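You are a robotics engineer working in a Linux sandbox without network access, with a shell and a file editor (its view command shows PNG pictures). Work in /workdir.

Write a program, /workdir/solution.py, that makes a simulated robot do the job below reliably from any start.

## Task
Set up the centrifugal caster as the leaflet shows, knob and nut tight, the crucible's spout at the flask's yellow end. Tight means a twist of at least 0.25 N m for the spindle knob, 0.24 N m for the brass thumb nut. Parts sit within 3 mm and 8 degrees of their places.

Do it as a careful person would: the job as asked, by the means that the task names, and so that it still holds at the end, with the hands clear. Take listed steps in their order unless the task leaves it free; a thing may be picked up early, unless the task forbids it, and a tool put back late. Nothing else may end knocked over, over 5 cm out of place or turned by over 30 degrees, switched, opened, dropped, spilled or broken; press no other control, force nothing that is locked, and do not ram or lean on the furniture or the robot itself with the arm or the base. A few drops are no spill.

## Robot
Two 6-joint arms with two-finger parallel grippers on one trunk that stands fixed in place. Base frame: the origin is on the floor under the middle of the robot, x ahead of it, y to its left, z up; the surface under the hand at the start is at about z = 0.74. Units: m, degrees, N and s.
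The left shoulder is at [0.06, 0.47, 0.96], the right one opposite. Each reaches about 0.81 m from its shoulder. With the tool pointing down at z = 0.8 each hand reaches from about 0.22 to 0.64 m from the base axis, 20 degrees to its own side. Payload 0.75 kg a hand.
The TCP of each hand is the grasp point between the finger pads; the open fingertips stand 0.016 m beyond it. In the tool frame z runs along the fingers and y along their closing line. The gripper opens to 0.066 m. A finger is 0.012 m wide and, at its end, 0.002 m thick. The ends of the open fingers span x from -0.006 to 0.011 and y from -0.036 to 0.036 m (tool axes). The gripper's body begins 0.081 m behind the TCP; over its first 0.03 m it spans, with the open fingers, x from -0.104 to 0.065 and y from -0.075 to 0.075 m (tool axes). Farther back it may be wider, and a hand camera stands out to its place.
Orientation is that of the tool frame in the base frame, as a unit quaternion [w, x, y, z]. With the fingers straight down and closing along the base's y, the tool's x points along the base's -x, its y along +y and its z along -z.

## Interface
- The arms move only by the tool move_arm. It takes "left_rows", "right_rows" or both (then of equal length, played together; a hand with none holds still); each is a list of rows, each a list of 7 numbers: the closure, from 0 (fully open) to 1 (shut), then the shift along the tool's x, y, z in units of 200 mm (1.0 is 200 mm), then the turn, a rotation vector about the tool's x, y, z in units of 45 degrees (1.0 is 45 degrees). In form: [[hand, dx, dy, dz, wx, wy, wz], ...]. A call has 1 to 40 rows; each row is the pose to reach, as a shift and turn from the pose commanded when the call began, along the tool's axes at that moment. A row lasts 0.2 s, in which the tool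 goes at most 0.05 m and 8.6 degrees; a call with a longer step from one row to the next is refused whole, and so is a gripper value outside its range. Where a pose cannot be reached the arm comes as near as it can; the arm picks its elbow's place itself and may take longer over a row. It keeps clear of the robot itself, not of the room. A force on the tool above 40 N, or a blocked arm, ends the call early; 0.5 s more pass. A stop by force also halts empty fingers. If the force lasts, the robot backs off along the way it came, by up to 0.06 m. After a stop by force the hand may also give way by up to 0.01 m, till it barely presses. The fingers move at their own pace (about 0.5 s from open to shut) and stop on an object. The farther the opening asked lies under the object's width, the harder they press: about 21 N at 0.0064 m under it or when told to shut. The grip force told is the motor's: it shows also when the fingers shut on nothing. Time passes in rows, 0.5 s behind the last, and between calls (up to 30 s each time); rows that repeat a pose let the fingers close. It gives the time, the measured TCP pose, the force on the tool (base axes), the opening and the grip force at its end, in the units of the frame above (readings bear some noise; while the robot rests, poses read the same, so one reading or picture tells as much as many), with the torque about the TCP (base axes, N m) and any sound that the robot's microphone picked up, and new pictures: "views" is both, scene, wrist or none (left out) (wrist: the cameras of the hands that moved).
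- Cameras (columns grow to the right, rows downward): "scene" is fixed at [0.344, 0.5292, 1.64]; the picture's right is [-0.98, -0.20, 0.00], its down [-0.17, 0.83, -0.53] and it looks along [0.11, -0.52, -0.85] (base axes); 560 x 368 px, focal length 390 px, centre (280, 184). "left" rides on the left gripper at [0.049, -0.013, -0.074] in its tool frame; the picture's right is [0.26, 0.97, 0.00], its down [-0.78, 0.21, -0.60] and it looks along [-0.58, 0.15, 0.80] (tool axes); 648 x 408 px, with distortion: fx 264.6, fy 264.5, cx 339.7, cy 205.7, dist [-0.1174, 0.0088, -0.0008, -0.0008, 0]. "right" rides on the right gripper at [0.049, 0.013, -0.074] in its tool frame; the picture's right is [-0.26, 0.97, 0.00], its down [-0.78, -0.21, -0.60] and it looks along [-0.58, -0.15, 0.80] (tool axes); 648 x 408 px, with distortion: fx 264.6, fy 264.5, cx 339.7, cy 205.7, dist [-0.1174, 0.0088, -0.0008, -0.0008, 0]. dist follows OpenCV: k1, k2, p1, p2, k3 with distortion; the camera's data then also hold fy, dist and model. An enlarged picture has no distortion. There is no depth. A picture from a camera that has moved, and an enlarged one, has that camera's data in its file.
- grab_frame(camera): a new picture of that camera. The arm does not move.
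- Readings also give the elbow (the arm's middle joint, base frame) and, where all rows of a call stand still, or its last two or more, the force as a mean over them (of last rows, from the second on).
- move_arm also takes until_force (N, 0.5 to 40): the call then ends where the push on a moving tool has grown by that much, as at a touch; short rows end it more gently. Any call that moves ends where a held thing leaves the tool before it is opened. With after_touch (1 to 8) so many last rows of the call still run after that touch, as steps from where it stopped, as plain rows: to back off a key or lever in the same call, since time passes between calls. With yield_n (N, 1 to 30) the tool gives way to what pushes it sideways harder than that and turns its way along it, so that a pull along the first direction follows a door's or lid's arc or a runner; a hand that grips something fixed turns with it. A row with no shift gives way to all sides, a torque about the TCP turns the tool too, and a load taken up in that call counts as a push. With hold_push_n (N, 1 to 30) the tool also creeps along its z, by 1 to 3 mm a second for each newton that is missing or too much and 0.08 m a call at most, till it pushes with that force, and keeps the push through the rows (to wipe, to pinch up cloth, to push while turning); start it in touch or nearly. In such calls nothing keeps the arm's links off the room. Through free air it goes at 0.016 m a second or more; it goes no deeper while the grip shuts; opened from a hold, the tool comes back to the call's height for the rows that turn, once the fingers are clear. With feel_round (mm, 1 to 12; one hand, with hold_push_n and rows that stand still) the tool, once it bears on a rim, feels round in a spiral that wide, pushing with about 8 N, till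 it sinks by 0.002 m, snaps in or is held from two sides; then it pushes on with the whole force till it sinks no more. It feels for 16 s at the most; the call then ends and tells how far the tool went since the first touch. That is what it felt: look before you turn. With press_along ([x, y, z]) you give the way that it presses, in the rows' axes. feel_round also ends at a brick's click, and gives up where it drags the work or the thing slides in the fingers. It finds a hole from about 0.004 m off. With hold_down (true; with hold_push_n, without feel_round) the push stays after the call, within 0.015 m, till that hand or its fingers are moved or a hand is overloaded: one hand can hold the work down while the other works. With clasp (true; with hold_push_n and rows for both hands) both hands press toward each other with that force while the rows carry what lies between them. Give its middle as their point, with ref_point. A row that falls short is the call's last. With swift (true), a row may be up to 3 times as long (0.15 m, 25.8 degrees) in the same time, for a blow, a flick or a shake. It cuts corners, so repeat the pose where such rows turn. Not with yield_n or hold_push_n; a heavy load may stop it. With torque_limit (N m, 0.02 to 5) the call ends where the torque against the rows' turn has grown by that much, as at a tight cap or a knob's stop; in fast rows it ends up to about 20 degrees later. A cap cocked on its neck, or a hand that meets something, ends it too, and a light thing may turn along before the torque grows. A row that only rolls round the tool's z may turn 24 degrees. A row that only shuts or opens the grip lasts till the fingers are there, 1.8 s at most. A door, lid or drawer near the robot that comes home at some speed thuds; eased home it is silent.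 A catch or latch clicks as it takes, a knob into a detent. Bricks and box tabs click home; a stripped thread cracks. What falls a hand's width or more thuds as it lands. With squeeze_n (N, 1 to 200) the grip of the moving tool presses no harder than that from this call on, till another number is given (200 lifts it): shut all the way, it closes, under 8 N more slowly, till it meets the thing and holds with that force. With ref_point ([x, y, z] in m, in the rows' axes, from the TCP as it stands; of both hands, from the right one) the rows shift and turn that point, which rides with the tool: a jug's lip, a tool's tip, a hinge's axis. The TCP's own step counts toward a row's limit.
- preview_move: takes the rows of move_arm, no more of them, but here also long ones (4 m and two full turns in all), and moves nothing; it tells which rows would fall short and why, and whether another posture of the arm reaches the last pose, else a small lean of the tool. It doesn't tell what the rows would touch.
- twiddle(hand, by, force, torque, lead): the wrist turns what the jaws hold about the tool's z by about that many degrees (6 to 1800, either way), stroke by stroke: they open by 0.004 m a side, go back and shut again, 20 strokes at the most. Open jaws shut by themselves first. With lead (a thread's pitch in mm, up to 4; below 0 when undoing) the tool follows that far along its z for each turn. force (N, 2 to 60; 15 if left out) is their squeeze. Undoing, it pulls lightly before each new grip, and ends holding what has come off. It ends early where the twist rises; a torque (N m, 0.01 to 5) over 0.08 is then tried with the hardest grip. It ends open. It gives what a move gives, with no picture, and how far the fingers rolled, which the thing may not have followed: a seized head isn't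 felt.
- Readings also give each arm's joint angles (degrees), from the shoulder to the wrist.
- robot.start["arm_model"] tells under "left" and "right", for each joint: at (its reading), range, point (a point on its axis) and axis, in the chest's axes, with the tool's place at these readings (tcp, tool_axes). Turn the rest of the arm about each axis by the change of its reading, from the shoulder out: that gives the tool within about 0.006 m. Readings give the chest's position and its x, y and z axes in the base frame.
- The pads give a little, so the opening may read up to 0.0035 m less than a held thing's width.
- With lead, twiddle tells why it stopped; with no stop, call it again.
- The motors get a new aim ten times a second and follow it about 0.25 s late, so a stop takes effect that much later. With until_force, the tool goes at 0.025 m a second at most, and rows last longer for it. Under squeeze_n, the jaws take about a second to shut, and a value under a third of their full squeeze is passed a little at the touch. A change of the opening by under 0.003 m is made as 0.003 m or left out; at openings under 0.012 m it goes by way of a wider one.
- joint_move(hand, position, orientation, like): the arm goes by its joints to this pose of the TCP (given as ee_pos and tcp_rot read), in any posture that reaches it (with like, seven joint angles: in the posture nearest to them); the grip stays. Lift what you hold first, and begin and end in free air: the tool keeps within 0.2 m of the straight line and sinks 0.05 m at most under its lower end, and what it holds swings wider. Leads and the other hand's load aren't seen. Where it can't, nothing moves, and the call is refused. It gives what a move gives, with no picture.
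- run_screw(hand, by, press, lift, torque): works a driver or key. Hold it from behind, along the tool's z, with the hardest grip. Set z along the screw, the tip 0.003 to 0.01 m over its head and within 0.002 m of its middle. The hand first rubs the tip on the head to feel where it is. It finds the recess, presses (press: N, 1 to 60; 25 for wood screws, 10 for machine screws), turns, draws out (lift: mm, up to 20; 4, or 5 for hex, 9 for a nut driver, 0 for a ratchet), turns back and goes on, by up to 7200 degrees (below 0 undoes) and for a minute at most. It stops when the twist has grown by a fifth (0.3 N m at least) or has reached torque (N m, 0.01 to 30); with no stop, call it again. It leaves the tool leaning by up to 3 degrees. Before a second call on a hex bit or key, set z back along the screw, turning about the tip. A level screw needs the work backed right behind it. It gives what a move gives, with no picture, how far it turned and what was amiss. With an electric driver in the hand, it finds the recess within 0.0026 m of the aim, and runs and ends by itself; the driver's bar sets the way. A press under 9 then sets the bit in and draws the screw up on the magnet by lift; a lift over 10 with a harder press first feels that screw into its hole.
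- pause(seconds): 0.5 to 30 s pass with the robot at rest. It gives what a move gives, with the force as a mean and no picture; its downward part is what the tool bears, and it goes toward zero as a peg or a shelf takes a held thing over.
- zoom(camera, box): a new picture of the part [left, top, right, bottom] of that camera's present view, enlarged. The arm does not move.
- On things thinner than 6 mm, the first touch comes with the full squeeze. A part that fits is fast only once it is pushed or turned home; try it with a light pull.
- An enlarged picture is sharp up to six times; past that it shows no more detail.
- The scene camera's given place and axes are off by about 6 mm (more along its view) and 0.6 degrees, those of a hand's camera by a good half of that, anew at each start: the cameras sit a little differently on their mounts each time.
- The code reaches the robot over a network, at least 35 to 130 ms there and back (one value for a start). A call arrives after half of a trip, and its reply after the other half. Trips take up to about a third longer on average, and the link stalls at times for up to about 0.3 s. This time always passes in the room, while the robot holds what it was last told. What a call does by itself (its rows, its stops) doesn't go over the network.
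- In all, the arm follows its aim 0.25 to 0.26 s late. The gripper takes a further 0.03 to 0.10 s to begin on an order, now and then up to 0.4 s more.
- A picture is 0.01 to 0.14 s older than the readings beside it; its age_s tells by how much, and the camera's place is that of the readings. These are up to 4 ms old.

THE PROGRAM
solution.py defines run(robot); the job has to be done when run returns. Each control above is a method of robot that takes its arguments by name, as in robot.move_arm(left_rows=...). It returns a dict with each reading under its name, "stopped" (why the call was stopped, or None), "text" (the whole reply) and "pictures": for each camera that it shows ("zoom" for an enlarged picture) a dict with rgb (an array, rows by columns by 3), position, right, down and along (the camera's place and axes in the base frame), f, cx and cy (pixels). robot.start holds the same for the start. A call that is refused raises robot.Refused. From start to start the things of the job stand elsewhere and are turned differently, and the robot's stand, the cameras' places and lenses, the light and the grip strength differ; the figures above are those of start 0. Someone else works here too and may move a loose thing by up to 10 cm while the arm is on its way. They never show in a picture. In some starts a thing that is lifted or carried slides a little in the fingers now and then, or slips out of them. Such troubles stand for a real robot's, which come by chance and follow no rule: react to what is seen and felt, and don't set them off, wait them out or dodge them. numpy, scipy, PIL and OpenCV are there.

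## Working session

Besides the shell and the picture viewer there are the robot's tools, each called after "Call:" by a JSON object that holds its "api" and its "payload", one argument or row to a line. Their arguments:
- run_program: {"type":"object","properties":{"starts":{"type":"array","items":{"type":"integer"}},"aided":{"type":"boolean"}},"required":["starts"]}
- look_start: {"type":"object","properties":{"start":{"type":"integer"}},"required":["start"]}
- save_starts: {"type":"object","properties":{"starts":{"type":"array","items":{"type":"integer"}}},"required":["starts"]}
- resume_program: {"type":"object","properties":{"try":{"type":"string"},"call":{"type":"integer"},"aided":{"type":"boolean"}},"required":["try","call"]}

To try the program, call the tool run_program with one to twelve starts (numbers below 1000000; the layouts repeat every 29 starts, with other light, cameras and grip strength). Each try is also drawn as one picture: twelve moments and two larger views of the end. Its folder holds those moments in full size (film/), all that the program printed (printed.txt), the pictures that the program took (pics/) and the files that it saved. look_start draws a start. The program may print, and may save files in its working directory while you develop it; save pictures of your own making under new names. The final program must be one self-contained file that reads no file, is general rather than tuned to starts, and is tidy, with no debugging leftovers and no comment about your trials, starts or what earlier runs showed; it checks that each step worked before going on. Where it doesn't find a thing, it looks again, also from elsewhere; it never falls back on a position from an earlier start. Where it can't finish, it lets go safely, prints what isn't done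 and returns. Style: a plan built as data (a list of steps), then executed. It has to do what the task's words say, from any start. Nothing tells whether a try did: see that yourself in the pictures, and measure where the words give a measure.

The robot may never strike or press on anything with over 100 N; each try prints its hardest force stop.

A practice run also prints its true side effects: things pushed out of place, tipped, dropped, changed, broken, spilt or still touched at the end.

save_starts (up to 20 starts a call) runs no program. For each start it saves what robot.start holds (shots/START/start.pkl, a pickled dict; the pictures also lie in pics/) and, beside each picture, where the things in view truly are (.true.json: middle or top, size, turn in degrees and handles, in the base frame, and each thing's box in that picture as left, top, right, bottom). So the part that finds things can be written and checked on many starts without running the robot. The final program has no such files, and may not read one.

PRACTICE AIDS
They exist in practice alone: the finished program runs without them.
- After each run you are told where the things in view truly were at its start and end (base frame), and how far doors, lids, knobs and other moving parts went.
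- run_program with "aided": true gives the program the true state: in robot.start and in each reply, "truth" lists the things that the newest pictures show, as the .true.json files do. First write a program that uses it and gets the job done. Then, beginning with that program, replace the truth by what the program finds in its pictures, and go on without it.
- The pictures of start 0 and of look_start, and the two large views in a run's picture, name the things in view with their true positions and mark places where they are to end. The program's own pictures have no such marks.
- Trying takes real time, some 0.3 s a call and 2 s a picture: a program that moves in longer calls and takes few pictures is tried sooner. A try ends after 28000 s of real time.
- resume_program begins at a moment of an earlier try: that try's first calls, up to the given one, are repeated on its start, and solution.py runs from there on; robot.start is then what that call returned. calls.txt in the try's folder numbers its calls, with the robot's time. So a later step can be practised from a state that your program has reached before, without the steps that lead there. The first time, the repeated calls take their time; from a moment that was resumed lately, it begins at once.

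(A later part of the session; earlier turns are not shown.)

```bash
cd /workdir && cat src/j_plan.py src/i_skills.py
```

```text
# ------------------------------------------------------------------ the plan

# seat: the part's place on the base or the arm; thread: how far over it the part is left, to be screwed down;
# entries: how far over that it meets a pin or a rim; loose: no pin centres it; aside: from how far to the side
# it comes, where it would hide its seat; swing: how far it may be turned above its last pin. In mm, degrees, N m.
Task = namedtuple("Task", "action part on seat entries loose aside swing thread twist",
                  defaults=[None, None, (), False, 0, 0, 0, 0])
PLAN = [
    Task("locate", "base"),
    Task("find", "parts"),
    Task("make room for", "arm"),
    Task("fit", "arm", "base", (0, 0, 62), entries=[38, 9], aside=70, swing=24),
    Task("fit", "collar", "base", (0, 0, 74), entries=[26]),
    Task("fit", "knob", "base", (0, 0, 84), entries=[7], thread=9),
    Task("tighten", "knob", "base", (0, 0, 84), entries=[16], twist=0.25),
    Task("fit", "large weight", "arm", (-120, 0, 12), entries=[52.5]),
    Task("fit", "large weight", "arm", (-120, 0, 24), entries=[40.5]),
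    Task("fit", "small weight", "arm", (-120, 0, 36), entries=[28.5]),
    Task("fit", "nut", "arm", (-120, 0, 48), entries=[9.5], thread=7),
    Task("tighten", "nut", "arm", (-120, 0, 48), entries=[16.5], twist=0.24),
    Task("fit", "cradle", "arm", (142, 0, 12), entries=[7]),
    Task("fit", "carriage", "arm", (68, 0, 12), entries=[7]),
    Task("fit", "crucible", "arm", (68, 0, 20), entries=[8], loose=True),
    Task("fit", "flask", "arm", (142, 0, 21), entries=[45, 32], loose=True),
]
FITS = [task for task in PLAN if task.action == "fit"]
ATTEMPTS = 8


class Job(Fitter):
    def seat_of(self, task):
        return Seat(self.base if task.on == "base" else self.rotor, pose((task.seat + UP * task.thread) * MM),
                    np.array(task.entries) * MM, task.loose, task.aside * MM, task.swing * DEG)

    def part_for(self, task):
        """A loose part of the kind that the step needs. What has gone missing is searched for first."""
        seat = self.seat_of(task)
        self.search_lost()
        for part in [part for part in self.lost if part.name == task.part]:
            self.search_seat(part, seat)
        parts = [part for part in self.loose if part.name == task.part]
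        if not parts:
            raise Trouble(f"no {task.part} is to be seen")
        return min(parts, key=lambda part: norm((part.T - seat.T)[:3, 3]))

    def search_lost(self):
        for part in list(self.lost):
            if not self.survey([part.name], part.T[:3, 3]):
                self.lost.remove(part)

    def ready_move(self, part, goal, lift):
        """The move that takes the part to its goal, after laying it down elsewhere if that helps."""
        ideal = best_move(self, part, None, goal, lift)
        for tolerance in (3, 5, 7, np.inf, np.inf) if ideal.hand else ():
            self.draw_out(part)
            direct = best_move(self, part, part.T, goal, lift)
            if direct.cost < ideal.cost + tolerance:
                return direct
            detour = stopover(self, part, pickups(self, part), ideal)
            if not detour.hand and direct.cost > ideal.cost + 7:
                detour = stopover(self, part, pickups(self, part, 400), ideal)
                detour = detour if detour.hand else self.cleared_stopover(part, ideal)
            if direct.hand and not detour.hand:
                return direct
            detour = detour if detour.hand else stopover(self, part, pickups(self, part), toward=ideal.hand)
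            if detour.hand:
                self.shift(part, detour)
        raise Trouble(f"no grasp takes the {part.name} to its place")

    def draw_out(self, part):
        """Slide a part that cannot be picked up to a better place."""
        move = NO_MOVE if pickups(self, part, 1) else slide_for(self, part)
        if move.hand:
            self.slide(part, move)

    def cleared_stopover(self, part, then):
        """A stopover that is made free by laying the parts there aside."""
        others = [other for other in self.loose if other is not part and other.name not in ("arm", "flask")]
        firsts = pickups(self, part, 400)
        with self.imagine(without=others):
            wanted = stopover(self, part, firsts, then)
        if not wanted.hand:
            return wanted
        kept_free = Body(part.name, wanted.goal)
        for other in others:
            if part.shape.distance(apply(inv(wanted.goal) @ other.T, other.shape.skin)) < 0.025:
                firsts = pickups(self, other)
                self.obstacles.append(kept_free)
                aside = stopover(self, other, firsts)
                self.obstacles.pop()
                if aside.hand:
                    self.shift(other, aside)
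        return stopover(self, part, pickups(self, part, 400), then)

    def put_on(self, part, seat):
        """Take a part to its seat and see that it sits there."""
        move = self.ready_move(part, seat.T, seat.entries[0] + 0.03)
        hand, seat = move.hand, seat._replace(place=inv(seat.anchor.T) @ move.goal)
        self.grab(part, move)
        try:
            self.mount(hand, seat)
        except Trouble as trouble:
            fell_on = part.held and not hand.holds() and norm(seat.miss(hand)[:2]) < 0.01
            if not (fell_on or part.held and seat.catches(hand.T @ part.T) and not seat.loose):
                raise
            print(f"fit the {part.name}: {trouble}")
            self.let_go(hand)
            self.recover()
        self.inspect(hand, part, seat, seat.bears(part.T) and not seat.loose)
        if not seat.bears(part.T):
            raise Trouble(f"the {part.name} does not sit right")

    def attach(self, part):
        """Count a part as one with the arm from now on."""
        self.loose = [other for other in self.loose if other is not part]
        if self.rotor:
            self.rotor.shape = self.rotor.shape.joined(part.shape, inv(self.rotor.T) @ part.T)
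        else:
            self.rotor = part

    @contextmanager
    def imagine(self, tasks=(), without=()):
        """For a while, think of these steps, from the first on, as done and of these parts as gone."""
        loose, rotor = self.loose, self.rotor
        self.loose = [part for part in loose if part not in without]
        for task in tasks:
            self.attach(Body(task.part, self.seat_of(task).T))
        yield
        self.loose, self.rotor = loose, rotor

    # -------------------------------------------------------------- the steps

    def locate(self, _):
        self.base = None
        for hand in self.hands:
            hand.jump(joints_for(hand.shoulder, hand.home))
        self.find_base()

    def find(self, _):
        wanted = Counter(task.part for task in FITS) - Counter(part.name for part in self.loose)
        missing = self.survey(sorted(wanted.elements(), key=lambda name: -KINDS[name].patch[4]))
        if missing:
            raise Trouble("not to be seen: " + ", ".join(missing))
        self.find_leaflet()

    def make_room_for(self, _):
        """Move away the parts that would be hard to get at once the arm is on."""
        self.search_lost()
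        arm = [part for part in self.loose if part.name == "arm"]
        for part in [part for part in self.loose if part not in arm]:
            number = max(k for k, task in enumerate(FITS) if task.part == part.name)
            with self.imagine(FITS[:number], arm):
                later = best_move(self, part, part.T, None)
            if later.cost < 1 and not later.grasp.slant:
                continue
            self.draw_out(part)
            firsts = pickups(self, part)
            if firsts and (later.cost > firsts[0].cost + 1 or later.grasp.slant):
                with self.imagine(FITS[:number]):
                    detour = stopover(self, part, firsts, best_move(self, part, None, self.seat_of(FITS[number]).T))
                if detour.hand:
                    self.shift(part, detour)

    def fit(self, task):
        seat, part = self.seat_of(task), self.part_for(task)
        if not seat.bears(part.T):
            self.put_on(part, seat)
        if not task.thread:
            self.attach(part)

    def tighten(self, task):
        part = self.part_for(task)
        self.screw(part, self.seat_of(task), task.twist)
        self.attach(part)

    # -------------------------------------------------------------- when a step goes wrong

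    def recover(self):
        """Get the hands free of whatever they touch, and lay down what they hold."""
        for hand in self.hands:
            if hand.held and not hand.holds():
                self.miss(hand.held, hand)
            if not hand.held:
                hand.grip(min(WIDEST, hand.gap + 0.012))
            if hand.T[2, 3] < 1.0 and not (self.base and self.passes(hand, hand.T, 0.019)):
                hand.rise(0.06, 0.01)
            hand.renew_aim()
            if hand.held:
                self.put_aside(hand)

    def carry_out(self, task):
        """Do a step, trying again where it goes wrong. Gives whether it is done."""
        for attempt in range(ATTEMPTS):
            try:
                if attempt:
                    self.recover()
                getattr(self, task.action.replace(" ", "_"))(task)
                return True
            except (Trouble, self.robot.Refused) as trouble:
                print(f"{task.action} the {task.part}: {trouble}")
        return False

    def withdraw(self):
        for attempt in range(5):
            with suppress(Trouble, self.robot.Refused):
                for hand in self.hands:
                    if hand.held and attempt > 2:
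                        self.lower_anywhere(hand)
                self.recover()
                for hand in self.hands:
                    self.travel(hand, hand.home)
                return


def run(robot):
    job = Job(robot)
    left = list(dropwhile(job.carry_out, PLAN))
    job.withdraw()
    print("Not done: " + "; ".join(f"{task.action} the {task.part}" for task in left) if left
          else "The caster is set up.")
# ------------------------------------------------------------------ the skills

PITCH = 1.5 * MM
PLAY = slack(0.4, 0.2, 0.1, 1.5)
JOINT_DRAG = 0.15
# Tries at getting a part onto a pin: how far short of the pin it is aimed, how wide it sweeps, how deep it presses.
RUBS = np.array([(0, 3.5, 5.5), (2.5, 4.5, 6.5), (0, 3, 8), (3, 6, 6), (1, 4, 9), (2, 8, 7)]) * MM


class Seat(namedtuple("Seat", "anchor place entries loose aside swing")):
    """A part's place on the base or the arm, and the way there as the plan gives it."""

    @property
    def T(self):
        return self.anchor.T @ self.place

    def turned(self, angle):
        return self._replace(place=self.place @ pose(R=rz(angle)))

    def holding(self, hand, height, short=0.0):
        """The tool's pose that holds its part at this height over the seat, or so much nearer to the shoulder."""
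        tool = self.T @ pose(UP * height) @ inv(hand.held.T)
        return pose(short * unit((hand.shoulder - wrist_of(tool)) * (1, 1, 0))) @ tool

    def miss(self, hand):
        return between(self.T, hand.T @ hand.held.T)

    def catches(self, T):
        """Whether a part at T is on the seat's pin or within its rim."""
        miss = between(self.T, T)
        return norm(miss[:2]) < 6 * MM and -0.01 < miss[2] < self.entries[0] - 3 * MM

    def bears(self, T):
        """Whether a part at T sits on the seat; one that is down on its pins is centred by them."""
        miss = between(self.T, T)
        return norm(miss[:2]) < (2.5 if self.loose else 5) * MM and abs(miss[2]) < 3 * MM and norm(miss[3:]) < 6 * DEG


class Fitter(Workplace):
    """Takes parts from the bench and puts them on the caster."""

    # -------------------------------------------------------------- taking and letting go

    def approach(self, hand, part, grasp):
        hand.grip(grasp.opening)
        tight = [height for height in np.arange(0.06, 0.15, 0.02)
                 if min(self.clearance(hand, backed(part.T, grasp, height), grasp.opening, part)) < 0.012]
        self.travel(hand, backed(part.T, grasp, max(tight, default=0.04) + 0.02))
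        if tight:
            self.look_at_caster(hand, self.rotor or self.base, hand.T[:3, 3], 0.012)
        for height, near, doubt in ((60, 15, 15), (24, 4, 5), (4, 3, 3)):
            hand.go(backed(part.T, grasp, height * MM), near * MM, near * MM, 0.01)
            if not self.sight(hand, part, doubt * MM):
                self.miss(part, hand)
                raise Trouble(f"the {part.name} is not where it was")
        hand.go(part.T @ grasp.G, 1.5 * MM, 1.2 * MM, 3 * MM)
        if norm(between(hand.T, part.T @ grasp.G)[:3]) > 4 * MM:
            self.misgrasps[part.name, hand, grasp.width] += 1
            raise Trouble(f"the fingers do not get to the {part.name}")

    def pinch(self, hand, part, grasp):
        hand.grip(0.0)
        if abs(hand.gap + 1 * MM - grasp.width) > 3.5 * MM:
            self.misgrasps[part.name, hand, grasp.width] += 1
            raise Trouble(f"the fingers missed the {part.name}")

    def grab(self, part, move):
        hand, grasp = move.hand, move.grasp
        self.approach(hand, part, grasp)
        self.pinch(hand, part, grasp)
        middle = apply(inv(hand.T) @ part.T @ grasp.G, PAD)
        part.T, part.held = pose((0, -middle[1], 0)) @ inv(hand.T) @ part.T, True
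        hand.held, hand.grasp, hand.load = part, grasp, part.load

    def lift(self, hand):
        part, grasp, lying = hand.held, hand.grasp, hand.T @ hand.held.T
        away = backed(hand.T @ inv(grasp.G), grasp, 0.04 if grasp.slant else 0.022)
        hand.follow(hand.line(away, 8 * MM), free=False)
        if hand.T[2, 3] < away[2, 3] - 0.013 and hand.effort(hand.q, hand.load) > 0.88:
            hand.strength *= min(hand.effort(hand.q, hand.load), 0.98)
            self.set_down(hand, flattened(hand.T @ part.T, lying[2, 3]))
            raise Trouble(f"the {part.name} is too heavy to lift from there")
        self.check_held(hand)

    def check_held(self, hand):
        near = apply(hand.held.T, hand.held.shape.skin)
        self.find_held(hand, hand.picture(near[norm(near) < 0.1], 8 * MM))

    def let_go(self, hand):
        hand.grip(release_opening(hand.grasp))
        hand.empty()

    def lay_down(self, hand, goal):
        self.travel(hand, raised(goal, 0.02) @ inv(hand.held.T))
        try:
            self.check_held(hand)
        except Trouble:
            if not hand.holds():
                raise
        self.set_down(hand, goal)

    def set_down(self, hand, goal):
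        part = hand.held
        hand.follow(hand.line(raised(goal, -2 * MM) @ inv(part.T), 4 * MM), free=False)
        if apply(hand.T @ part.T, part.shape.corners)[:, 2].min() > goal[2, 3] + 7 * MM:
            self.obstacles.append(Body(part.name, goal))
            raise Trouble(f"something lies where the {part.name} was to be laid")
        self.let_go(hand)
        part.T = flattened(part.T, goal[2, 3])
        hand.rise(0.03, 0.01)
        if not self.sight(hand, part, 8 * MM):
            self.miss(part, hand)
            raise Trouble(f"the {part.name} did not stay where it was laid")

    def shift(self, part, move):
        """Take a part to another place on the bench."""
        self.grab(part, move)
        self.lift(move.hand)
        self.lay_down(move.hand, move.goal)

    def slide(self, part, move):
        """Draw a part nearer while the bench bears most of it."""
        self.grab(part, move)
        move.hand.load *= 0.35
        self.set_down(move.hand, move.goal)

    def put_aside(self, hand):
        grasp = hand.grasp._replace(G=inv(hand.held.T))
        move = stopover(self, Body(hand.held.name, hand.T @ hand.held.T), [Move(0, hand, grasp, None)])
        if not move.hand:
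            raise Trouble(f"there is no place to lay the {hand.held.name} down")
        self.lay_down(hand, move.goal)

    def lower_anywhere(self, hand):
        """Let the held part down onto whatever is under it."""
        while apply(hand.T @ hand.held.T, hand.held.shape.corners)[:, 2].min() > BENCH + 3 * MM:
            height = hand.T[2, 3]
            hand.rise(-6 * MM)
            if hand.T[2, 3] > height - 2 * MM:
                break
        self.let_go(hand)

    # -------------------------------------------------------------- putting parts on the caster

    def caster(self):
        return {self.base: slack(), self.rotor: PLAY} if self.rotor else {self.base: slack()}

    def around(self, hand, body, spot):
        """Points of a body near a spot, and as far from it as it takes to see some past what is held."""
        skin = apply(body.T, body.shape.skin)
        shown = apply(body.T, outline(hand.view, hand.T, body, self.screens(hand))[0])
        return np.vstack([skin[norm(skin - spot) < 0.07], shown[norm(shown - spot).argsort()[:90]]])

    def look_at_caster(self, hand, body, spot, doubt):
        focus = self.around(hand, body, spot)
        return len(focus) > 0 and self.look(hand, {body: None, **self.caster()}, doubt, focus)

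    def look_at_seat(self, hand, seat, doubt):
        return self.look_at_caster(hand, seat.anchor, seat.T[:3, 3], doubt)

    def hover(self, hand, seat):
        """Bring the held part over its seat, coming from the shoulder's side and looking on the way."""
        self.travel(hand, hand.eased(seat.holding(hand, seat.entries[0] + 0.03, seat.aside + 3 * MM)))
        seen = self.look_at_seat(hand, seat, 0.012)
        for height, short, near, pace in ((17, 0.4 * seat.aside, 4, 8), (7, 0, 2.5, 4)):
            hand.go(seat.holding(hand, seat.entries[0] + height * MM, short), near * MM, 4 * MM, pace * MM, 3)
            seen |= self.look_at_seat(hand, seat, near * MM if seen else 0.012)
        if not (seen or seat.aside):
            raise Trouble(f"the caster's {seat.anchor.name} does not show as it should")

    def bring(self, hand, seat, height):
        heights = np.linspace(seat.miss(hand)[2], height, len(hand.line(seat.holding(hand, height), 2.5 * MM)) + 1)
        hand.follow([hand.eased(seat.holding(hand, z)) for z in heights[1:]], free=False)

    def enter(self, hand, seat):
        """Get the held part onto each pin, and past each rim, that it meets on its way down."""
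        ways, tries = [(0, 0, 0)] * 3 * seat.loose + list(RUBS), Counter()
        while True:
            miss = seat.miss(hand)
            ahead = seat.entries[seat.entries < miss[2] + 7 * MM * norm(miss[3:5]) + 2.5 * MM]
            if len(ahead) < len(seat.entries) and norm(miss[:2]) > 7 * MM:
                raise Trouble(f"the {hand.held.name} has come down beside its seat")
            if not len(ahead):
                return
            entry = ahead[0]
            if tries[entry] == len(ways):
                raise Trouble(f"the {hand.held.name} does not go on")
            if tries[entry] and miss[2] > entry - 1.8 * MM or miss[2] > entry + 9 * MM:
                self.bring(hand, seat, entry + 6 * MM)
                self.look_at_seat(hand, seat, 2 * MM)
            short, radius, press = ways[tries[entry]]
            if radius:
                height = min(seat.miss(hand)[2], entry + 0.5 * MM)
                hand.rub(seat.holding(hand, height, short * (hand.load < HEAVY)), hand.held.T[:3, 3], radius, press)
            else:
                self.bring(hand, seat, entry - 6 * MM)
            self.look_at_seat(hand, seat, 2 * MM)
            tries[entry] += 1

    def swing_in(self, hand, seat):
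        """Get the held part onto its first pin turned as suits the hand, and turn it back above the second."""
        def cost(angle):
            tool = seat.turned(angle).holding(hand, seat.entries[0] + 0.02)
            strain = strain_at(hand, hand.grasp, tool @ hand.held.T, 0.0, hand.load)
            return strain + 2 * abs(angle) if self.passes(hand, tool, 0.015) else np.inf

        swing = min((seat.swing * k / 3 for k in (0, 1, -1, 2, -2, 3, -3)), key=cost)
        first, height = seat.turned(swing)._replace(entries=seat.entries[:1]), seat.entries[1] + 5 * MM
        self.hover(hand, first)
        self.enter(hand, first)
        self.bring(hand, first, height)
        self.look_at_seat(hand, seat, 2 * MM)
        for angles in np.linspace(swing, 0, round(abs(swing) / (8 * DEG)) * 8).reshape(-1, 8):
            hand.follow([hand.eased(seat.turned(angle).holding(hand, height)) for angle in angles], free=False)
            self.look_at_seat(hand, seat, 2 * MM)

    def lower(self, hand, seat):
        """Lower the held part onto its seat, a piece at a time, working it loose where it sticks."""
        lowest = 0.0 if seat.loose else -2 * MM
        for _ in range(8):
            height = max(seat.miss(hand)[2] - 0.016, lowest)
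            self.bring(hand, seat, height)
            if seat.miss(hand)[2] > height + 6 * MM:
                hand.rub(seat.holding(hand, seat.miss(hand)[2]), hand.held.T[:3, 3], *RUBS[0, 1:])
                self.look_at_seat(hand, seat, 2 * MM)
            if seat.miss(hand)[2] < (3 if height == lowest else 1.5) * MM:
                return

    def centre(self, hand, seat):
        """Lift the held part and set it down again till it is in the middle of its seat."""
        for near in np.linspace(0.9, 1.8, 8) * MM:
            self.look_at_seat(hand, seat, 2 * MM)
            if norm(seat.miss(hand)[:2]) < near:
                return
            hand.follow([raised(hand.T, 3 * MM)] + [seat.holding(hand, height * MM) for height in (4, 4, 4, 2, 0.5)],
                        free=False)

    def mount(self, hand, seat):
        """Put the held part on its seat and let go."""
        if not seat.catches(hand.T @ hand.held.T):
            self.lift(hand)
            (self.swing_in if seat.swing else self.hover)(hand, seat)
        self.enter(hand, seat)
        self.lower(hand, seat)
        if seat.loose:
            self.centre(hand, seat)
        self.let_go(hand)

    def inspect(self, hand, part, seat, pinned=False):
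        """Rise till a part shows on its seat, or till two looks agree on where it is stuck or tilted.
        Of one that was let go down on its pins, fewer edges will do."""
        free, astray = {part: slack(2, 3, 2, 6 * (part.kind.symmetry < ROUND)), **self.caster()}, []
        tilts = [np.eye(3)] + [turn(rz(k * np.pi / 4)[:, 0] * a * DEG) for k, a in product(range(8), (10, 22))]
        guesses = [[part.T]] + [[seat.T @ pose(UP * height, tilt) for tilt in tilts]
                                for height in np.arange(0, seat.entries[0] + 6 * MM, 5 * MM)]
        for _ in range(5):
            hand.rise(0.025, 6 * MM)
            part.T, screens = seat.T, self.screens(hand)
            if not in_sight(hand.view, hand.T, part, screens, 0.4):
                continue
            self.look_at_seat(hand, seat, 4 * MM)
            focus = np.vstack([apply(seat.T, part.shape.corners), self.around(hand, seat.anchor, seat.T[:3, 3])])
            if (self.look(hand, free, 3 * MM, focus) or pinned and part.support > 0.3) and seat.bears(part.T):
                return
            focus = np.vstack([focus, apply(raised(seat.T, seat.entries[0]), part.shape.corners)])
            picture = hand.picture(apply(inv(hand.T), focus), 0.015)
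            settle(picture, hand.T, part, [[T] for T in astray] + guesses, screens, 0.015)
            foot = apply(inv(seat.T) @ part.T, part.shape.skin[norm(part.shape.skin) < 0.04])
            if foot[:, 2].min() > -3.5 * MM and self.measure(hand, picture, free, 6):
                if seat.bears(part.T) or any(norm((part.T - T)[:3, 3]) < 3.5 * MM for T in astray):
                    return
                astray.append(part.T)
        part.T = seat.T
        self.miss(part, hand)
        raise Trouble(f"the {part.name} does not show on its seat")

    def search_seat(self, part, seat):
        """Look whether a part that has gone missing is on its seat."""
        _, hand, grasp, goal = best_move(self, part, None, seat.T)
        if hand:
            hand.grip(WIDEST)
            self.travel(hand, backed(goal, grasp, seat.entries[0] + 0.03))
            self.look_at_seat(hand, seat, 0.012)
            self.lost.remove(part)
            self.loose.append(part)
            with suppress(Trouble):
                self.inspect(hand, part, seat)

    # -------------------------------------------------------------- turning a thread

    def stroke_for(self, part, seat):
        """The hand, the grasp and the arc round the part's axis for the longest easy stroke."""
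        best, yaws = (0.0, None, None, None), np.arange(-24, 24) * 7.5 * DEG
        for hand, lean in product(self.hands, LEANS[LEANS > 0]):
            grasp = grasp_for(PINCHES[part.name][0], 0.0, lean)
            arc = []
            for yaw in yaws:
                easy = strain_at(hand, grasp, pose(part.T[:3, 3], rz(yaw))) < 3 and \
                    crowding(self, hand, part, grasp, pose(seat.T[:3, 3], rz(yaw)), False) < 2.5
                arc = (arc + [yaw])[-17:] if easy else []
                worth = len(arc) - 2 * grasp.cost
                if len(arc) > 3 and (worth > best[0] or not best[1]):
                    best = worth, hand, grasp, (arc[-1], arc[0])
        if not best[1]:
            raise Trouble(f"no hand can turn the {part.name}")
        return best[1:]

    def swing(self, hand, part, grasp, first, last):
        """Take the hand round the part's axis. Gives the twist against it at the end."""
        yaws = np.linspace(first, last, int(abs(last - first) / (7.6 * DEG)) + 2)[1:]
        aims, _ = hand.leads([hand.readings_for(pose(part.T[:3, 3], rz(yaw)) @ grasp.G) for yaw in yaws])
        hand.send(aims + aims[-1:] * 2)
        return hand.reply[hand.side + "_ft_torque"][2]

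    def screw(self, part, seat, twist):
        """Turn a knob or nut down its thread, stroke by stroke, till it takes more than this twist."""
        hand, grasp, (first, last) = self.stroke_for(part, seat)
        self.approach(hand, part, grasp._replace(G=inv(part.T) @ pose(part.T[:3, 3], rz(first)) @ grasp.G))
        readings, peaks = [], 0
        for _ in range(int(10 * 2 * np.pi / (first - last))):
            self.look(hand, {part: slack(0.3, 2, 0.1, 15), **self.caster()}, 3 * MM)
            near = between(seat.T, part.T)[2] < 2 * MM
            self.pinch(hand, part, grasp)
            drag = np.clip(np.percentile(readings, 30), 0.05, 0.25) if len(readings) > 4 else JOINT_DRAG
            yaw, felt = first, [0.0]
            while yaw > last + DEG and min(felt[-2:]) < 1.8 * twist:
                here, yaw = yaw, max(last, yaw - (7.5 if max(felt) > 0.08 else 15) * DEG) if near else last
                felt.append(self.swing(hand, part, grasp, here, yaw) - drag)
            hand.grip(grasp.opening)
            readings += [felt[1] + drag] * (not near)
            peaks += near * min(2, sum(torque > 1.05 * twist for torque in felt))
            if near and min(felt[-2:]) > 1.8 * twist or peaks >= 4:
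                hand.rise(0.025, 6 * MM)
                return
            part.T = part.T @ pose(UP * PITCH * (yaw - first) / (2 * np.pi), rz(yaw - first))
            self.swing(hand, part, grasp, yaw, first)
            hand.go(pose(part.T[:3, 3], rz(first)) @ grasp.G, 2 * MM, 2 * MM, 3 * MM)
        raise Trouble(f"the {part.name} does not get tight")
```

```bash
cd /workdir && cat src/f_find.py src/g_place.py
```

```text
# ------------------------------------------------------------------ finding things on the bench

CELL = 2.5 * MM
GRID = np.stack(np.meshgrid(np.arange(0.1, 0.85, CELL), np.arange(-0.65, 0.65, CELL), indexing="ij"), -1)
TINT = np.array([[1 / 3, 1 / 3, 1 / 3], [1, -1, 0], [0, 1, -1]], np.float32)


def flattened(T, z=BENCH):
    return pose((T[0, 3], T[1, 3], z), rz(yaw_of(T)))


def covered(picture, carrier, bodies):
    """The pixels that these bodies take up, and a little more."""
    mask = np.zeros(picture.rgb.shape[:2], np.uint8)
    for body in bodies:
        for solid in body.shape.solids:
            corners = apply(in_camera(picture, carrier, body), solid.corners)
            if corners[:, 2].max() > 0.02:
                cv2.fillConvexPoly(mask, cv2.convexHull(picture.project(corners).astype(np.int32)), 1)
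    return cv2.dilate(mask, np.ones((5, 5), np.uint8)) > 0


def likeness(tints, tint):
    leeway = np.array([0.28, 0.05 + 0.25 * abs(tint[1]), 0.05 + 0.25 * abs(tint[2])], np.float32)
    return np.exp(-0.5 * (((tints - np.float32(tint)) / leeway) ** 2).sum(-1))


class PlanView:
    """A picture laid out on the bench as tints, without what the `known` bodies take up."""

    def __init__(self, picture, carrier, known):
        camera = carrier @ picture.mount
        self.eye = camera[:3, 3]
        points = apply(inv(camera), np.dstack([GRID, np.full(GRID.shape[:2], BENCH)]))
        uv = picture.project(points).astype(np.float32)
        free = cv2.remap(np.uint8(~covered(picture, carrier, known)), uv, None, cv2.INTER_NEAREST) > 0
        self.seen = free & picture.shows(uv) & (norm(GRID - self.eye[:2]) < 1.5 * (self.eye[2] - BENCH))
        tints = cv2.remap(picture.tone, uv, None, cv2.INTER_LINEAR) @ TINT.T
        plain = self.seen & (norm(tints[..., 1:]) < 0.15) & (tints[..., 0] > 4.4)
        self.bench = np.median(tints[plain], 0) if plain.any() else np.float32([5, 0, 0])
        self.tints = (tints - self.bench) * self.seen[..., None]
        around = cv2.medianBlur(np.uint8((self.tints[..., 0] * 100 + 128).clip(0, 255)), 41) / 100 - 1.28
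        self.odd = 1 - np.exp(-((self.tints[..., 0] - around) / 0.1) ** 2 - (norm(self.tints[..., 1:]) / 0.1) ** 2)

    def guesses(self, kind, most=4):
        """For each patch that has the tint and size of this kind, the poses that would explain it."""
        middle, (length, width) = np.array(kind.patch[:3]) * MM, np.array(kind.patch[3:]) * MM
        nearer = 1 - middle[2] / (self.eye[2] - BENCH)
        like = np.float32(likeness(self.tints, kind.tint) * self.odd - 0.25) * self.seen
        count = int(np.ceil((120 if length > 0.2 else 36) / kind.symmetry))
        yaws = np.arange(count) * 2 * np.pi / kind.symmetry / count
        half = int((np.hypot(length, width) / 2 + 0.02) / CELL / nearer)
        cells = np.stack(np.mgrid[-half:half + 1, -half:half + 1], -1) * CELL * nearer
        scores = []
        for yaw in yaws:
            out = (abs(cells @ rz(yaw)[:2, :2]) - (length / 2, width / 2)).max(-1)
            inner, ring = out <= 0, (out > 3 * MM) & (out < 14 * MM)
            scores.append(cv2.filter2D(like, -1, np.float32(inner / inner.sum() - ring / ring.sum())))
        best = np.max(scores, 0)
        for _ in range(most):
            cell = np.unravel_index(best.argmax(), best.shape)
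            if best[cell] < 0.15:
                return
            spot = np.r_[self.eye[:2] + (GRID[cell] - self.eye[:2]) * nearer, BENCH + middle[2]]
            yield [pose(spot, rz(yaw)) @ pose(-middle) for yaw, score in zip(yaws, scores)
                   if score[cell] > 0.75 * best[cell]]
            best[norm(GRID - GRID[cell]) < 0.02 + width / 2] = 0


def snap(picture, carrier, body, poses, screens, reach):
    """Give the body the best of these poses, shifted by up to `reach` onto the picture's edges."""
    best, camera = (-1.0, poses[0]), carrier @ picture.mount
    for T in poses:
        body.T = T
        points, uv, normal = outline(picture, carrier, body, screens, 120)
        if len(points) > 15:
            scale = picture.f / np.median(apply(in_camera(picture, carrier, body), points)[:, 2])
            shift, score = best_shift(picture, uv, normal, reach * scale, max(1, round(1.4 * MM * scale)))
            axes = picture.mount if body.held else camera
            if score > best[0]:
                best = score, pose(axes[:3, :2] @ shift / scale) @ body.T
    body.T = best[1]
    return best[0]


def settle(picture, carrier, body, groups, screens, reach):
    """Fit a body as it is, then from the best of each group of poses, till it fits well; keep the best."""
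    results = []
    for poses in [None] + groups:
        if poses:
            snap(picture, carrier, body, poses, screens, reach)
        for span in (20, 8):
            fit([picture], carrier, slack(), {body: slack(2, 2, 3, 3 * (body.kind.symmetry < ROUND))}, screens, span)
        results.append((body.support * in_sight(picture, carrier, body, screens), body.T))
        if results[-1][0] > 0.75:
            break
    body.support, body.T = max(results, key=itemgetter(0))


def slide_along(picture, carrier, body, screens, reach):
    """Shift a long body along itself till its marks lie on the picture's edges."""
    marks = Body(body.name, body.T, shape=body.shape.marks)
    snap(picture, carrier, marks, [body.T @ pose((x, 0, 0)) for x in np.arange(-reach, reach, 3 * MM)], screens, 2 * MM)
    body.T = marks.T


def marks_support(picture, carrier, body, screens):
    """How much of what tells a part's ends apart is in the picture; not a number where that is hidden."""
    marks = Body(body.name, body.T, shape=body.shape.marks)
    fit([picture], carrier, slack(), {marks: slack(0.5, 0.5)}, [other for other in screens if other is not body], 4)
    return marks.support if marks.seen > 12 else np.nan


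def share_seen(picture, carrier, body, screens):
    eye = inv(in_camera(picture, carrier, body))[:3, 3]
    facing = body.shape.facing(eye)[:, :3]
    whole = (~body.shape.hides(eye, facing, -0.15 * MM)).sum()
    return len(outline(picture, carrier, body, screens, len(facing))[0]) / max(whole, 1)


def in_sight(picture, carrier, body, screens, share=0.3):
    """Whether enough of a part shows to measure it; of the long arm a stretch will do."""
    return body.name == "arm" or share_seen(picture, carrier, body, screens) > share


def pin_contrast(picture, hand, T):
    """How uneven the picture is on the hub where a base at T would have its drive pin."""
    pin, hub, spindle = (covered(picture, hand.T, [Body("pin", T, shape=add_pin(Shape(), *sizes))])
                         for sizes in ((24, 0, 3.5, 62, 71), (0, 0, 32, 60.7, 62), (0, 0, 7.5, 62, 102)))
    tones = picture.blurred(1.0).mean(2)[pin & hub & ~spindle & ~covered(picture, hand.T, [hand.jaws()])]
    return tones.std() + 0.01 if len(tones) > 0.3 * pin.sum() else np.nan


def leaflet_in(pictures, camera, base):
    """The upright sheet behind the base whose outline the pictures show best: its score and pose."""
    maps = np.max([picture.edge_maps(1) for picture in pictures], 0)
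    corners = np.array([(0, -210, 3), (0, 210, 3), (132, 210, 265), (132, -210, 265)]) * MM
    sides = np.linspace(corners, np.roll(corners, -1, 0), 20, axis=1)
    spots = base.T[:3, 3] + np.mgrid[0.07:0.36:0.005, -0.3:0.3:0.005, 0:1].reshape(3, -1).T
    results = []
    for yaw in np.arange(-30, 31, 1.5) * DEG:
        uv = pictures[-1].project(apply(inv(camera), spots[:, None, None] + sides @ rz(yaw).T))
        du, dv = np.moveaxis(uv[:, :, -1:] - uv[:, :, :1], -1, 0)
        shown = pictures[-1].shows(uv)
        u, v = np.moveaxis((uv + 0.5).astype(int) * shown[..., None], -1, 0)
        scores = (maps[np.round(np.arctan2(du, -dv) * 8 / np.pi).astype(int) % 8, v, u] * shown).mean((1, 2))
        results.append((scores.max(), pose(spots[scores.argmax()], rz(yaw))))
    return max(results, key=itemgetter(0))


# ------------------------------------------------------------------ what is where

FLASK_ON_REST = 6 * MM
VIEWS = [(0.36, 0.10), (0.22, 0.12), (0.47, 0.15), (0.52, 0.30), (0.36, 0.32), (0.22, 0.33),
         (0.29, 0.02), (0.42, 0.23), (0.29, 0.22), (0.56, 0.42), (0.42, 0.45)]


def resting_height(body):
    return BENCH + FLASK_ON_REST * (body.name == "flask")


class Workplace:
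    """The two hands and all that they have seen."""

    def __init__(self, robot):
        self.robot, self.hands = robot, [Hand(robot, side) for side in ("left", "right")]
        self.base, self.rotor, self.rest, self.leaflet, self.loose = None, None, None, None, []
        self.lost, self.obstacles, self.misgrasps = [], [], Counter()

    def things(self):
        return [body for body in [self.base, self.rotor, self.rest, self.leaflet] + self.loose + self.obstacles
                if body and not body.held]

    def screens(self, hand):
        return [hand.jaws()] + [body for body in [hand.held] + self.things() if body and body not in self.obstacles]

    def miss(self, part, hand):
        """Take in that a part is no longer where it was thought to be."""
        if part.held:
            hand.empty()
        self.loose.remove(part)
        self.lost.append(part)

    # -------------------------------------------------------------- moving clear of things

    def gap_around(self, T, shape, skip=None, far=0.02):
        """The room between a shape at T and the things."""
        skin = apply(T, shape.skin)
        low, high = skin.min(0), skin.max(0)
        for thing in self.things():
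            theirs, their_low, their_high = thing.extent()
            if thing is not skip and max(*(low - their_high), *(their_low - high)) < far:
                far = thing.shape.distance(apply(inv(thing.T), skin), far)
                far = shape.distance(apply(inv(T), theirs), far)
        return far

    def headroom(self, points):
        """The room over the bench and over low things that may stand beside the parts."""
        return (points[:, 2] - BENCH - 0.045 * (abs(points[:, 1] - self.base.T[1, 3]) > 0.41)).min()

    def clearance(self, hand, T, opening, skip=None):
        """The room around the fingers, and around the rest of the gripper and the forearm."""
        fingers = self.gap_around(T, jaws_shape(round(opening / MM)), skip)
        q = joints_for(hand.shoulder, T)
        forearm = self.gap_around(pose(wrist_of(T), rz(q[0]) @ ry(q[1] + q[2] - np.pi / 2)), FOREARM_SHAPE)
        return fingers, min(self.gap_around(T, GRIPPER, skip), forearm, self.headroom(apply(T, GRIPPER.skin)))

    def crossing(self, hand, start, goal):
        """Poses from one to the other that are in reach, turning either way round, or None."""
        spin = Rotation.from_matrix(goal[:3, :3] @ start[:3, :3].T).as_quat()
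        short = wrap(2 * np.arctan2(spin[2], spin[3]))
        for angle in (short, short - np.copysign(2 * np.pi, short)):
            rest = rotvec((rz(angle) @ start[:3, :3]).T @ goal[:3, :3])
            count = int(max(norm(wrist_of(goal) - wrist_of(start)) / 0.03, (abs(angle) + norm(rest)) / (6 * DEG))) + 2
            poses = [pose(wrist_of(start) * (1 - t) + wrist_of(goal) * t, rz(angle * t) @ start[:3, :3] @ turn(rest * t))
                     @ pose(UP * HAND) for t in np.linspace(0, 1, count)]
            path = np.array([hand.readings_for(T) for T in poses])
            if (abs(np.clip(path, *JOINT_RANGE) - path)[1:, 3:] == 0).all() and abs(np.diff(path, axis=0)).max() < 1:
                return poses
        if not hand.held:
            first, last = hand.readings_for(start), hand.readings_for(goal)
            return [hand.true_pose(q) for q in np.linspace(first, last, int(abs(last - first).max() / (5 * DEG)) + 2)]

    def passes(self, hand, T, room):
        jaws = jaws_shape(round(hand.gap / MM))
        if min(*self.clearance(hand, T, hand.gap), self.headroom(apply(T, jaws.corners))) < room \
                or hand.trunk_room(hand.readings_for(T)) < 4 * MM:
            return False
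        if not hand.held:
            return True
        skin = apply(T @ hand.held.T, hand.held.shape.skin)
        return min(self.gap_around(T @ hand.held.T, hand.held.shape), self.headroom(skin),
                   np.maximum(skin[:, 0] - TRUNK_FRONT, skin[:, 2] - TRUNK_TOP).min() + 0.01) >= room

    def travel(self, hand, goal):
        """Up, across at the lowest height that clears everything, and down to the goal."""
        for other in self.hands:
            if other is not hand and goal is not hand.home and norm((other.T - other.home)[:3, 3]) > 0.06:
                self.travel(other, other.home)
        start = hand.T
        for height in np.arange(min(start[2, 3], goal[2, 3]), 1.12, 0.02):
            ends = [raised(T, max(0, height - T[2, 3])) for T in (start, goal)]
            poses = self.crossing(hand, *ends)
            if poses and (not self.base or all(self.passes(hand, T, 0.016) for T in poses)):
                down = np.linspace(ends[1][2, 3] - goal[2, 3], 0, int((ends[1][2, 3] - goal[2, 3]) / 0.02) + 2)
                if hand.held:
                    hand.follow(hand.line(ends[0]))
                hand.follow(hand.line(ends[0], 0.03) + poses + [raised(goal, dz) for dz in down])
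                return
        raise Trouble(f"the {hand.side} hand has no clear way")

    # -------------------------------------------------------------- looking

    def measure(self, hand, picture, free, reach, start=None):
        """Fit the bodies and the hand's pose to a picture; keep the result if the first body fits."""
        bodies, before = list(free), {body: body.T for body in free}
        carrier, covariance = fit([picture], hand.T, slack(8, 8, 2.5, 2.5), free, self.screens(hand), reach, start)
        first = bodies[0]
        if first in self.loose and first.kind.symmetry == 1:
            wrong = first.support < 0.48 or marks_support(picture, carrier, first, self.screens(hand)) < 0.42
        else:
            wrong = first.support < (0.55 if first in self.loose else 0.5)
        if wrong or first.seen < 40:
            for body in bodies:
                body.T = before[body]
            return False
        hand.learn(carrier, 6 * covariance[:6, :6] + np.diag(slack(0.1, 0.1, 0.05, 0.05) ** 2))
        change = covariance[6:, :6] @ np.linalg.solve(covariance[:6, :6], between(carrier, hand.T))
        for body, x in zip(bodies, change.reshape(-1, 6)):
            body.T = body.T @ step(x)
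        return True

    def look(self, hand, free, doubt, focus=None):
        """Look closely at the first of these bodies, which may seem off by `doubt`, and at what is held."""
        target = next(iter(free))
        focus = apply(target.T, target.shape.corners) if focus is None else focus
        points = apply(inv(hand.T), focus)
        if hand.held:
            near = apply(hand.held.T, hand.held.shape.skin)
            points = np.vstack([points, near[norm(near) < 0.07]])
        picture = hand.picture(points, doubt + 3 * MM)
        if hand.held:
            self.find_held(hand, picture)
        expected, middle = target.T, focus.mean(0)
        ray = middle - (hand.T @ hand.mount)[:3, 3]
        start = None
        if doubt > 3 * MM:
            spins = (0,) if target.kind.symmetry == ROUND or doubt < 8 * MM else (-4 * DEG, 0, 4 * DEG)
            depths = np.linspace(-doubt, doubt, 2 * int(doubt / norm(ray) * 25) + 3) * 0.7
            snap(picture, hand.T, target, [pose(middle + unit(ray) * depth, rz(spin)) @ pose(-middle) @ expected
                                           for depth, spin in product(depths, spins)], self.screens(hand), doubt)
            if target.name == "arm" and target in self.loose:
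                slide_along(picture, hand.T, target, self.screens(hand), doubt)
            start, target.T = expected @ inv(target.T) @ hand.T, expected
        depths = apply(in_camera(picture, hand.T, target), outline(picture, hand.T, target, most=100)[0])[:, 2]
        return self.measure(hand, picture, free, 3.5 * MM * picture.f / np.median([*depths, norm(ray)]), start)

    def find_held(self, hand, picture):
        """Measure how the part sits in the fingers, where it may have slid or swung."""
        part, screens = hand.held, self.screens(hand)
        if not hand.holds():
            raise Trouble(f"the {part.name} is not in the fingers")
        if not in_sight(picture, hand.T, part, screens, 0.35):
            return
        before, swings = part.T, [(0,), (-6, -3, 3, 6), (-24, -18, -12), (12, 18, 24)]
        settle(picture, hand.T, part, [[pose(PAD, ry(a * DEG)) @ pose(-PAD) @ before for a in group] for group in swings],
               screens, 8 * MM)
        if part.support < 0.4:
            part.T = before
            raise Trouble(f"the {part.name} does not show in the fingers")

    def sight(self, hand, part, doubt):
        """Look closely at a part that lies on the bench, or at the stretch of it near the fingers."""
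        skin = apply(part.T, part.shape.skin)
        away = norm(skin - hand.T[:3, 3])
        free = {part: slack(15, 0.2, 0.1, 8 * (part.kind.symmetry < ROUND))}
        return self.look(hand, free, doubt, skin[away < np.hypot(away.min(), 0.08)])

    # -------------------------------------------------------------- searching

    def search(self, hand, picture, name):
        """The thing of this name that the picture shows and a closer look confirms, or None."""
        screens, kind, found = self.screens(hand), KINDS[name], []
        view = PlanView(picture, hand.T, [body for body in screens if body is not self.rest])
        if self.base:
            view.seen &= (abs(GRID - self.base.T[:2, 3] + (0.1, 0)) < (0.38, 0.45)).all(-1)
        for poses in view.guesses(kind, 8):
            body = Body(name, poses[0])
            score = snap(picture, hand.T, body, [raised(T, resting_height(body) - BENCH) for T in poses], screens, 0.01)
            if score > (0.25 if kind.tint == GREEN else 0.42) and share_seen(picture, hand.T, body, screens) > 0.6:
                found.append((score, body))
        for _, body in sorted(found, key=lambda guess: -guess[0])[:3]:
            close = hand.picture(apply(inv(hand.T) @ body.T, body.shape.corners), 0.012)
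            if self.confirm(hand, close, body, screens, view.bench):
                return body, close
        return None, None

    def confirm(self, hand, picture, body, screens, bench):
        """Whether the body, as it is or turned to look much alike, has the picture's edges and its own tint."""
        marked, results = body.kind.symmetry == 1 and body.name != "base", []
        alike = body.shape.end_for_end if marked else pose(R=rz(np.pi / 2))
        for guess in [body.T, body.T @ alike][:1 + (body.kind.symmetry <= 2)]:
            snap(picture, hand.T, body, [guess @ pose(R=rz(a * DEG)) for a in (-6, -3, -1.5, 0, 1.5, 3, 6)],
                 screens, 0.012)
            if body.name == "arm":
                fit([picture], hand.T, slack(), {body: slack(8, 8, 1, 4)}, screens, 14)
                slide_along(picture, hand.T, body, screens, 0.08)
            for reach in (14, 7):
                fit([picture], hand.T, slack(), {body: slack(8, 8, 3, 4)}, screens, reach)
            marks = np.nan_to_num(marks_support(picture, hand.T, body, screens)) if marked else 1
            results.append((marks, body.support, body.T))
        marks, body.support, body.T = max(results, key=lambda result: result[0] + result[1])
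        x, y, z, length, width = np.array(body.kind.patch) * MM
        spots = [(x + a * length, y + b * width, z) for a, b in product(np.linspace(-0.42, 0.42, 8), repeat=2)]
        uv = picture.project(apply(in_camera(picture, hand.T, body), spots))
        u, v = uv[picture.shows(uv)].astype(int).T
        tinted = (likeness(picture.tone[v, u] @ TINT.T - bench, body.kind.tint) > 0.2).sum() > 0.25 * len(spots)
        lies = abs(body.T[2, 3] - resting_height(body)) < (0.025 if self.base else 0.07) and tilt_of(body.T) < 12 * DEG
        return marks > 0.5 and body.support > (0.45 if body.name == "arm" else 0.6) and tinted and lies

    def views(self, near=None):
        """The hands' places for a look at the bench; those that show the point `near` come first."""
        views = [(hand, pose((x, y * hand.sign, 1.02), DOWN)) for some in (VIEWS[:3], VIEWS[3:6], VIEWS[6:])
                 for hand in self.hands for x, y in some]
        return views if near is None else sorted(views, key=lambda view: norm(view[1][:2, 3] + (0.08, 0) - near[:2]))

    def pictures(self, views):
        """Go to one view after another and give the hand with its picture."""
        for hand, view in views:
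            hand.grip(WIDEST)
            self.travel(hand, view)
            if hand.mount is not hand.told_mount or hand.calibrate():
                yield hand, hand.picture()

    def find_base(self):
        """Find the caster's base, and set the readings of both hands right by it."""
        for finder, picture in self.pictures(self.views()):
            rough, _ = self.search(finder, picture, "base")
            if rough and all(self.orient(hand, rough.T[:3, 3]) for hand in
                             sorted(self.hands, key=lambda hand: norm(hand.shoulder - rough.T[:3, 3]))):
                return
            self.base = None
        raise Trouble("the caster's base is not to be seen")

    def orient(self, hand, spot):
        """Look at the base from the hand's own side. The first hand to see it fixes its pose."""
        heading = np.arctan2(*(spot - hand.shoulder)[1::-1])
        views = [(hand, pose((*spot[:2], 0.98), rz(heading + aside * DEG)) @ pose((-back, 0, 0), tool_turn(0, 0.4)))
                 for back, aside in ((0.08, 0), (0.1, 15), (0.1, -15), (0.13, 0), (0.16, 0), (0.2, 0))]
        for _, picture in self.pictures(view for view in views if hand.strain(view[1]) < np.inf):
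            known, self.base = self.base, None
            seen, close = self.search(hand, picture, "base")
            self.base = known or seen and self.base_with_pin(hand, seen.T)
            if seen and self.base:
                ends = round(wrap(yaw_of(self.base.T) - yaw_of(seen.T)) / np.pi)
                start = self.base.T @ inv(seen.T @ pose(R=rz(ends * np.pi))) @ hand.T
                if self.measure(hand, close, {self.base: slack()}, 6, start):
                    return True
            self.base = known
        return False

    def base_with_pin(self, hand, T):
        """The base seen at T, put level on the bench and turned the way that its drive pin shows, or None."""
        ends = [T, T @ pose(R=rz(np.pi))]
        hub = hand.picture(apply(inv(hand.T) @ T, circle(36, 66) * MM))
        contrasts = np.array([pin_contrast(hub, hand, end) for end in ends])
        if not contrasts.max() > 2 * contrasts.min():
            return None
        T = ends[contrasts.argmax()]
        level = flattened(T) @ inv(T) @ hand.T
        return Body("base", flattened(pose(wrist_of(hand.T) - wrist_of(level)) @ T))

    def survey(self, names, near=None):
        """Look from one place after another till these things are found. Gives what is still missing."""
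        names = list(names)
        for hand, picture in self.pictures(self.views(near) if names else ()):
            if share_seen(picture, hand.T, self.base, self.screens(hand)) > 0.5:
                self.look(hand, {self.base: slack()}, 0.015)
            for name in list(names):
                body, _ = self.search(hand, picture, name)
                if body and self.take_in(body, (hand.T @ hand.mount)[:3, 3]):
                    names.remove(name)
            if not names:
                break
        return names

    def take_in(self, body, eye):
        """Put a part that an eye has seen on the bench, unless a known thing is there."""
        ray = body.T[:3, 3] - eye
        body.T = pose(eye + ray * (resting_height(body) - eye[2]) / ray[2], rz(yaw_of(body.T)))
        if self.gap_around(body.T, body.shape, self.rest) < -5 * MM or \
                any(norm((body.T - other.T)[:3, 3]) < 0.02 for other in self.loose):
            return False
        self.loose.append(body)
        if body.name == "flask" and not self.rest:
            self.rest = Body("rest", flattened(body.T), shape=FLASK_REST)
        return True

    def find_leaflet(self):
        """Find the leaflet's stand with the scene camera, which the known things set right."""
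        scene = self.robot.start["pictures"]["scene"]
        camera, pictures = camera_pose(scene), [Picture(scene)]
        for hand in self.hands:
            self.travel(hand, hand.home)
            picture = Picture(self.robot.grab_frame(camera="scene")["pictures"]["scene"])
            _, uv, normal = map(np.vstack, zip(*[outline(picture, camera, body, (), 80) for body in self.things()]))
            picture.centre = picture.centre + best_shift(picture, uv, normal, 16, 1)[0]
            pictures.append(picture)
        score, T = leaflet_in(pictures, camera, self.base)
        if score < 0.25:
            raise Trouble("the leaflet is not to be seen")
        self.leaflet = Body("leaflet", T, shape=LEAFLET)
```

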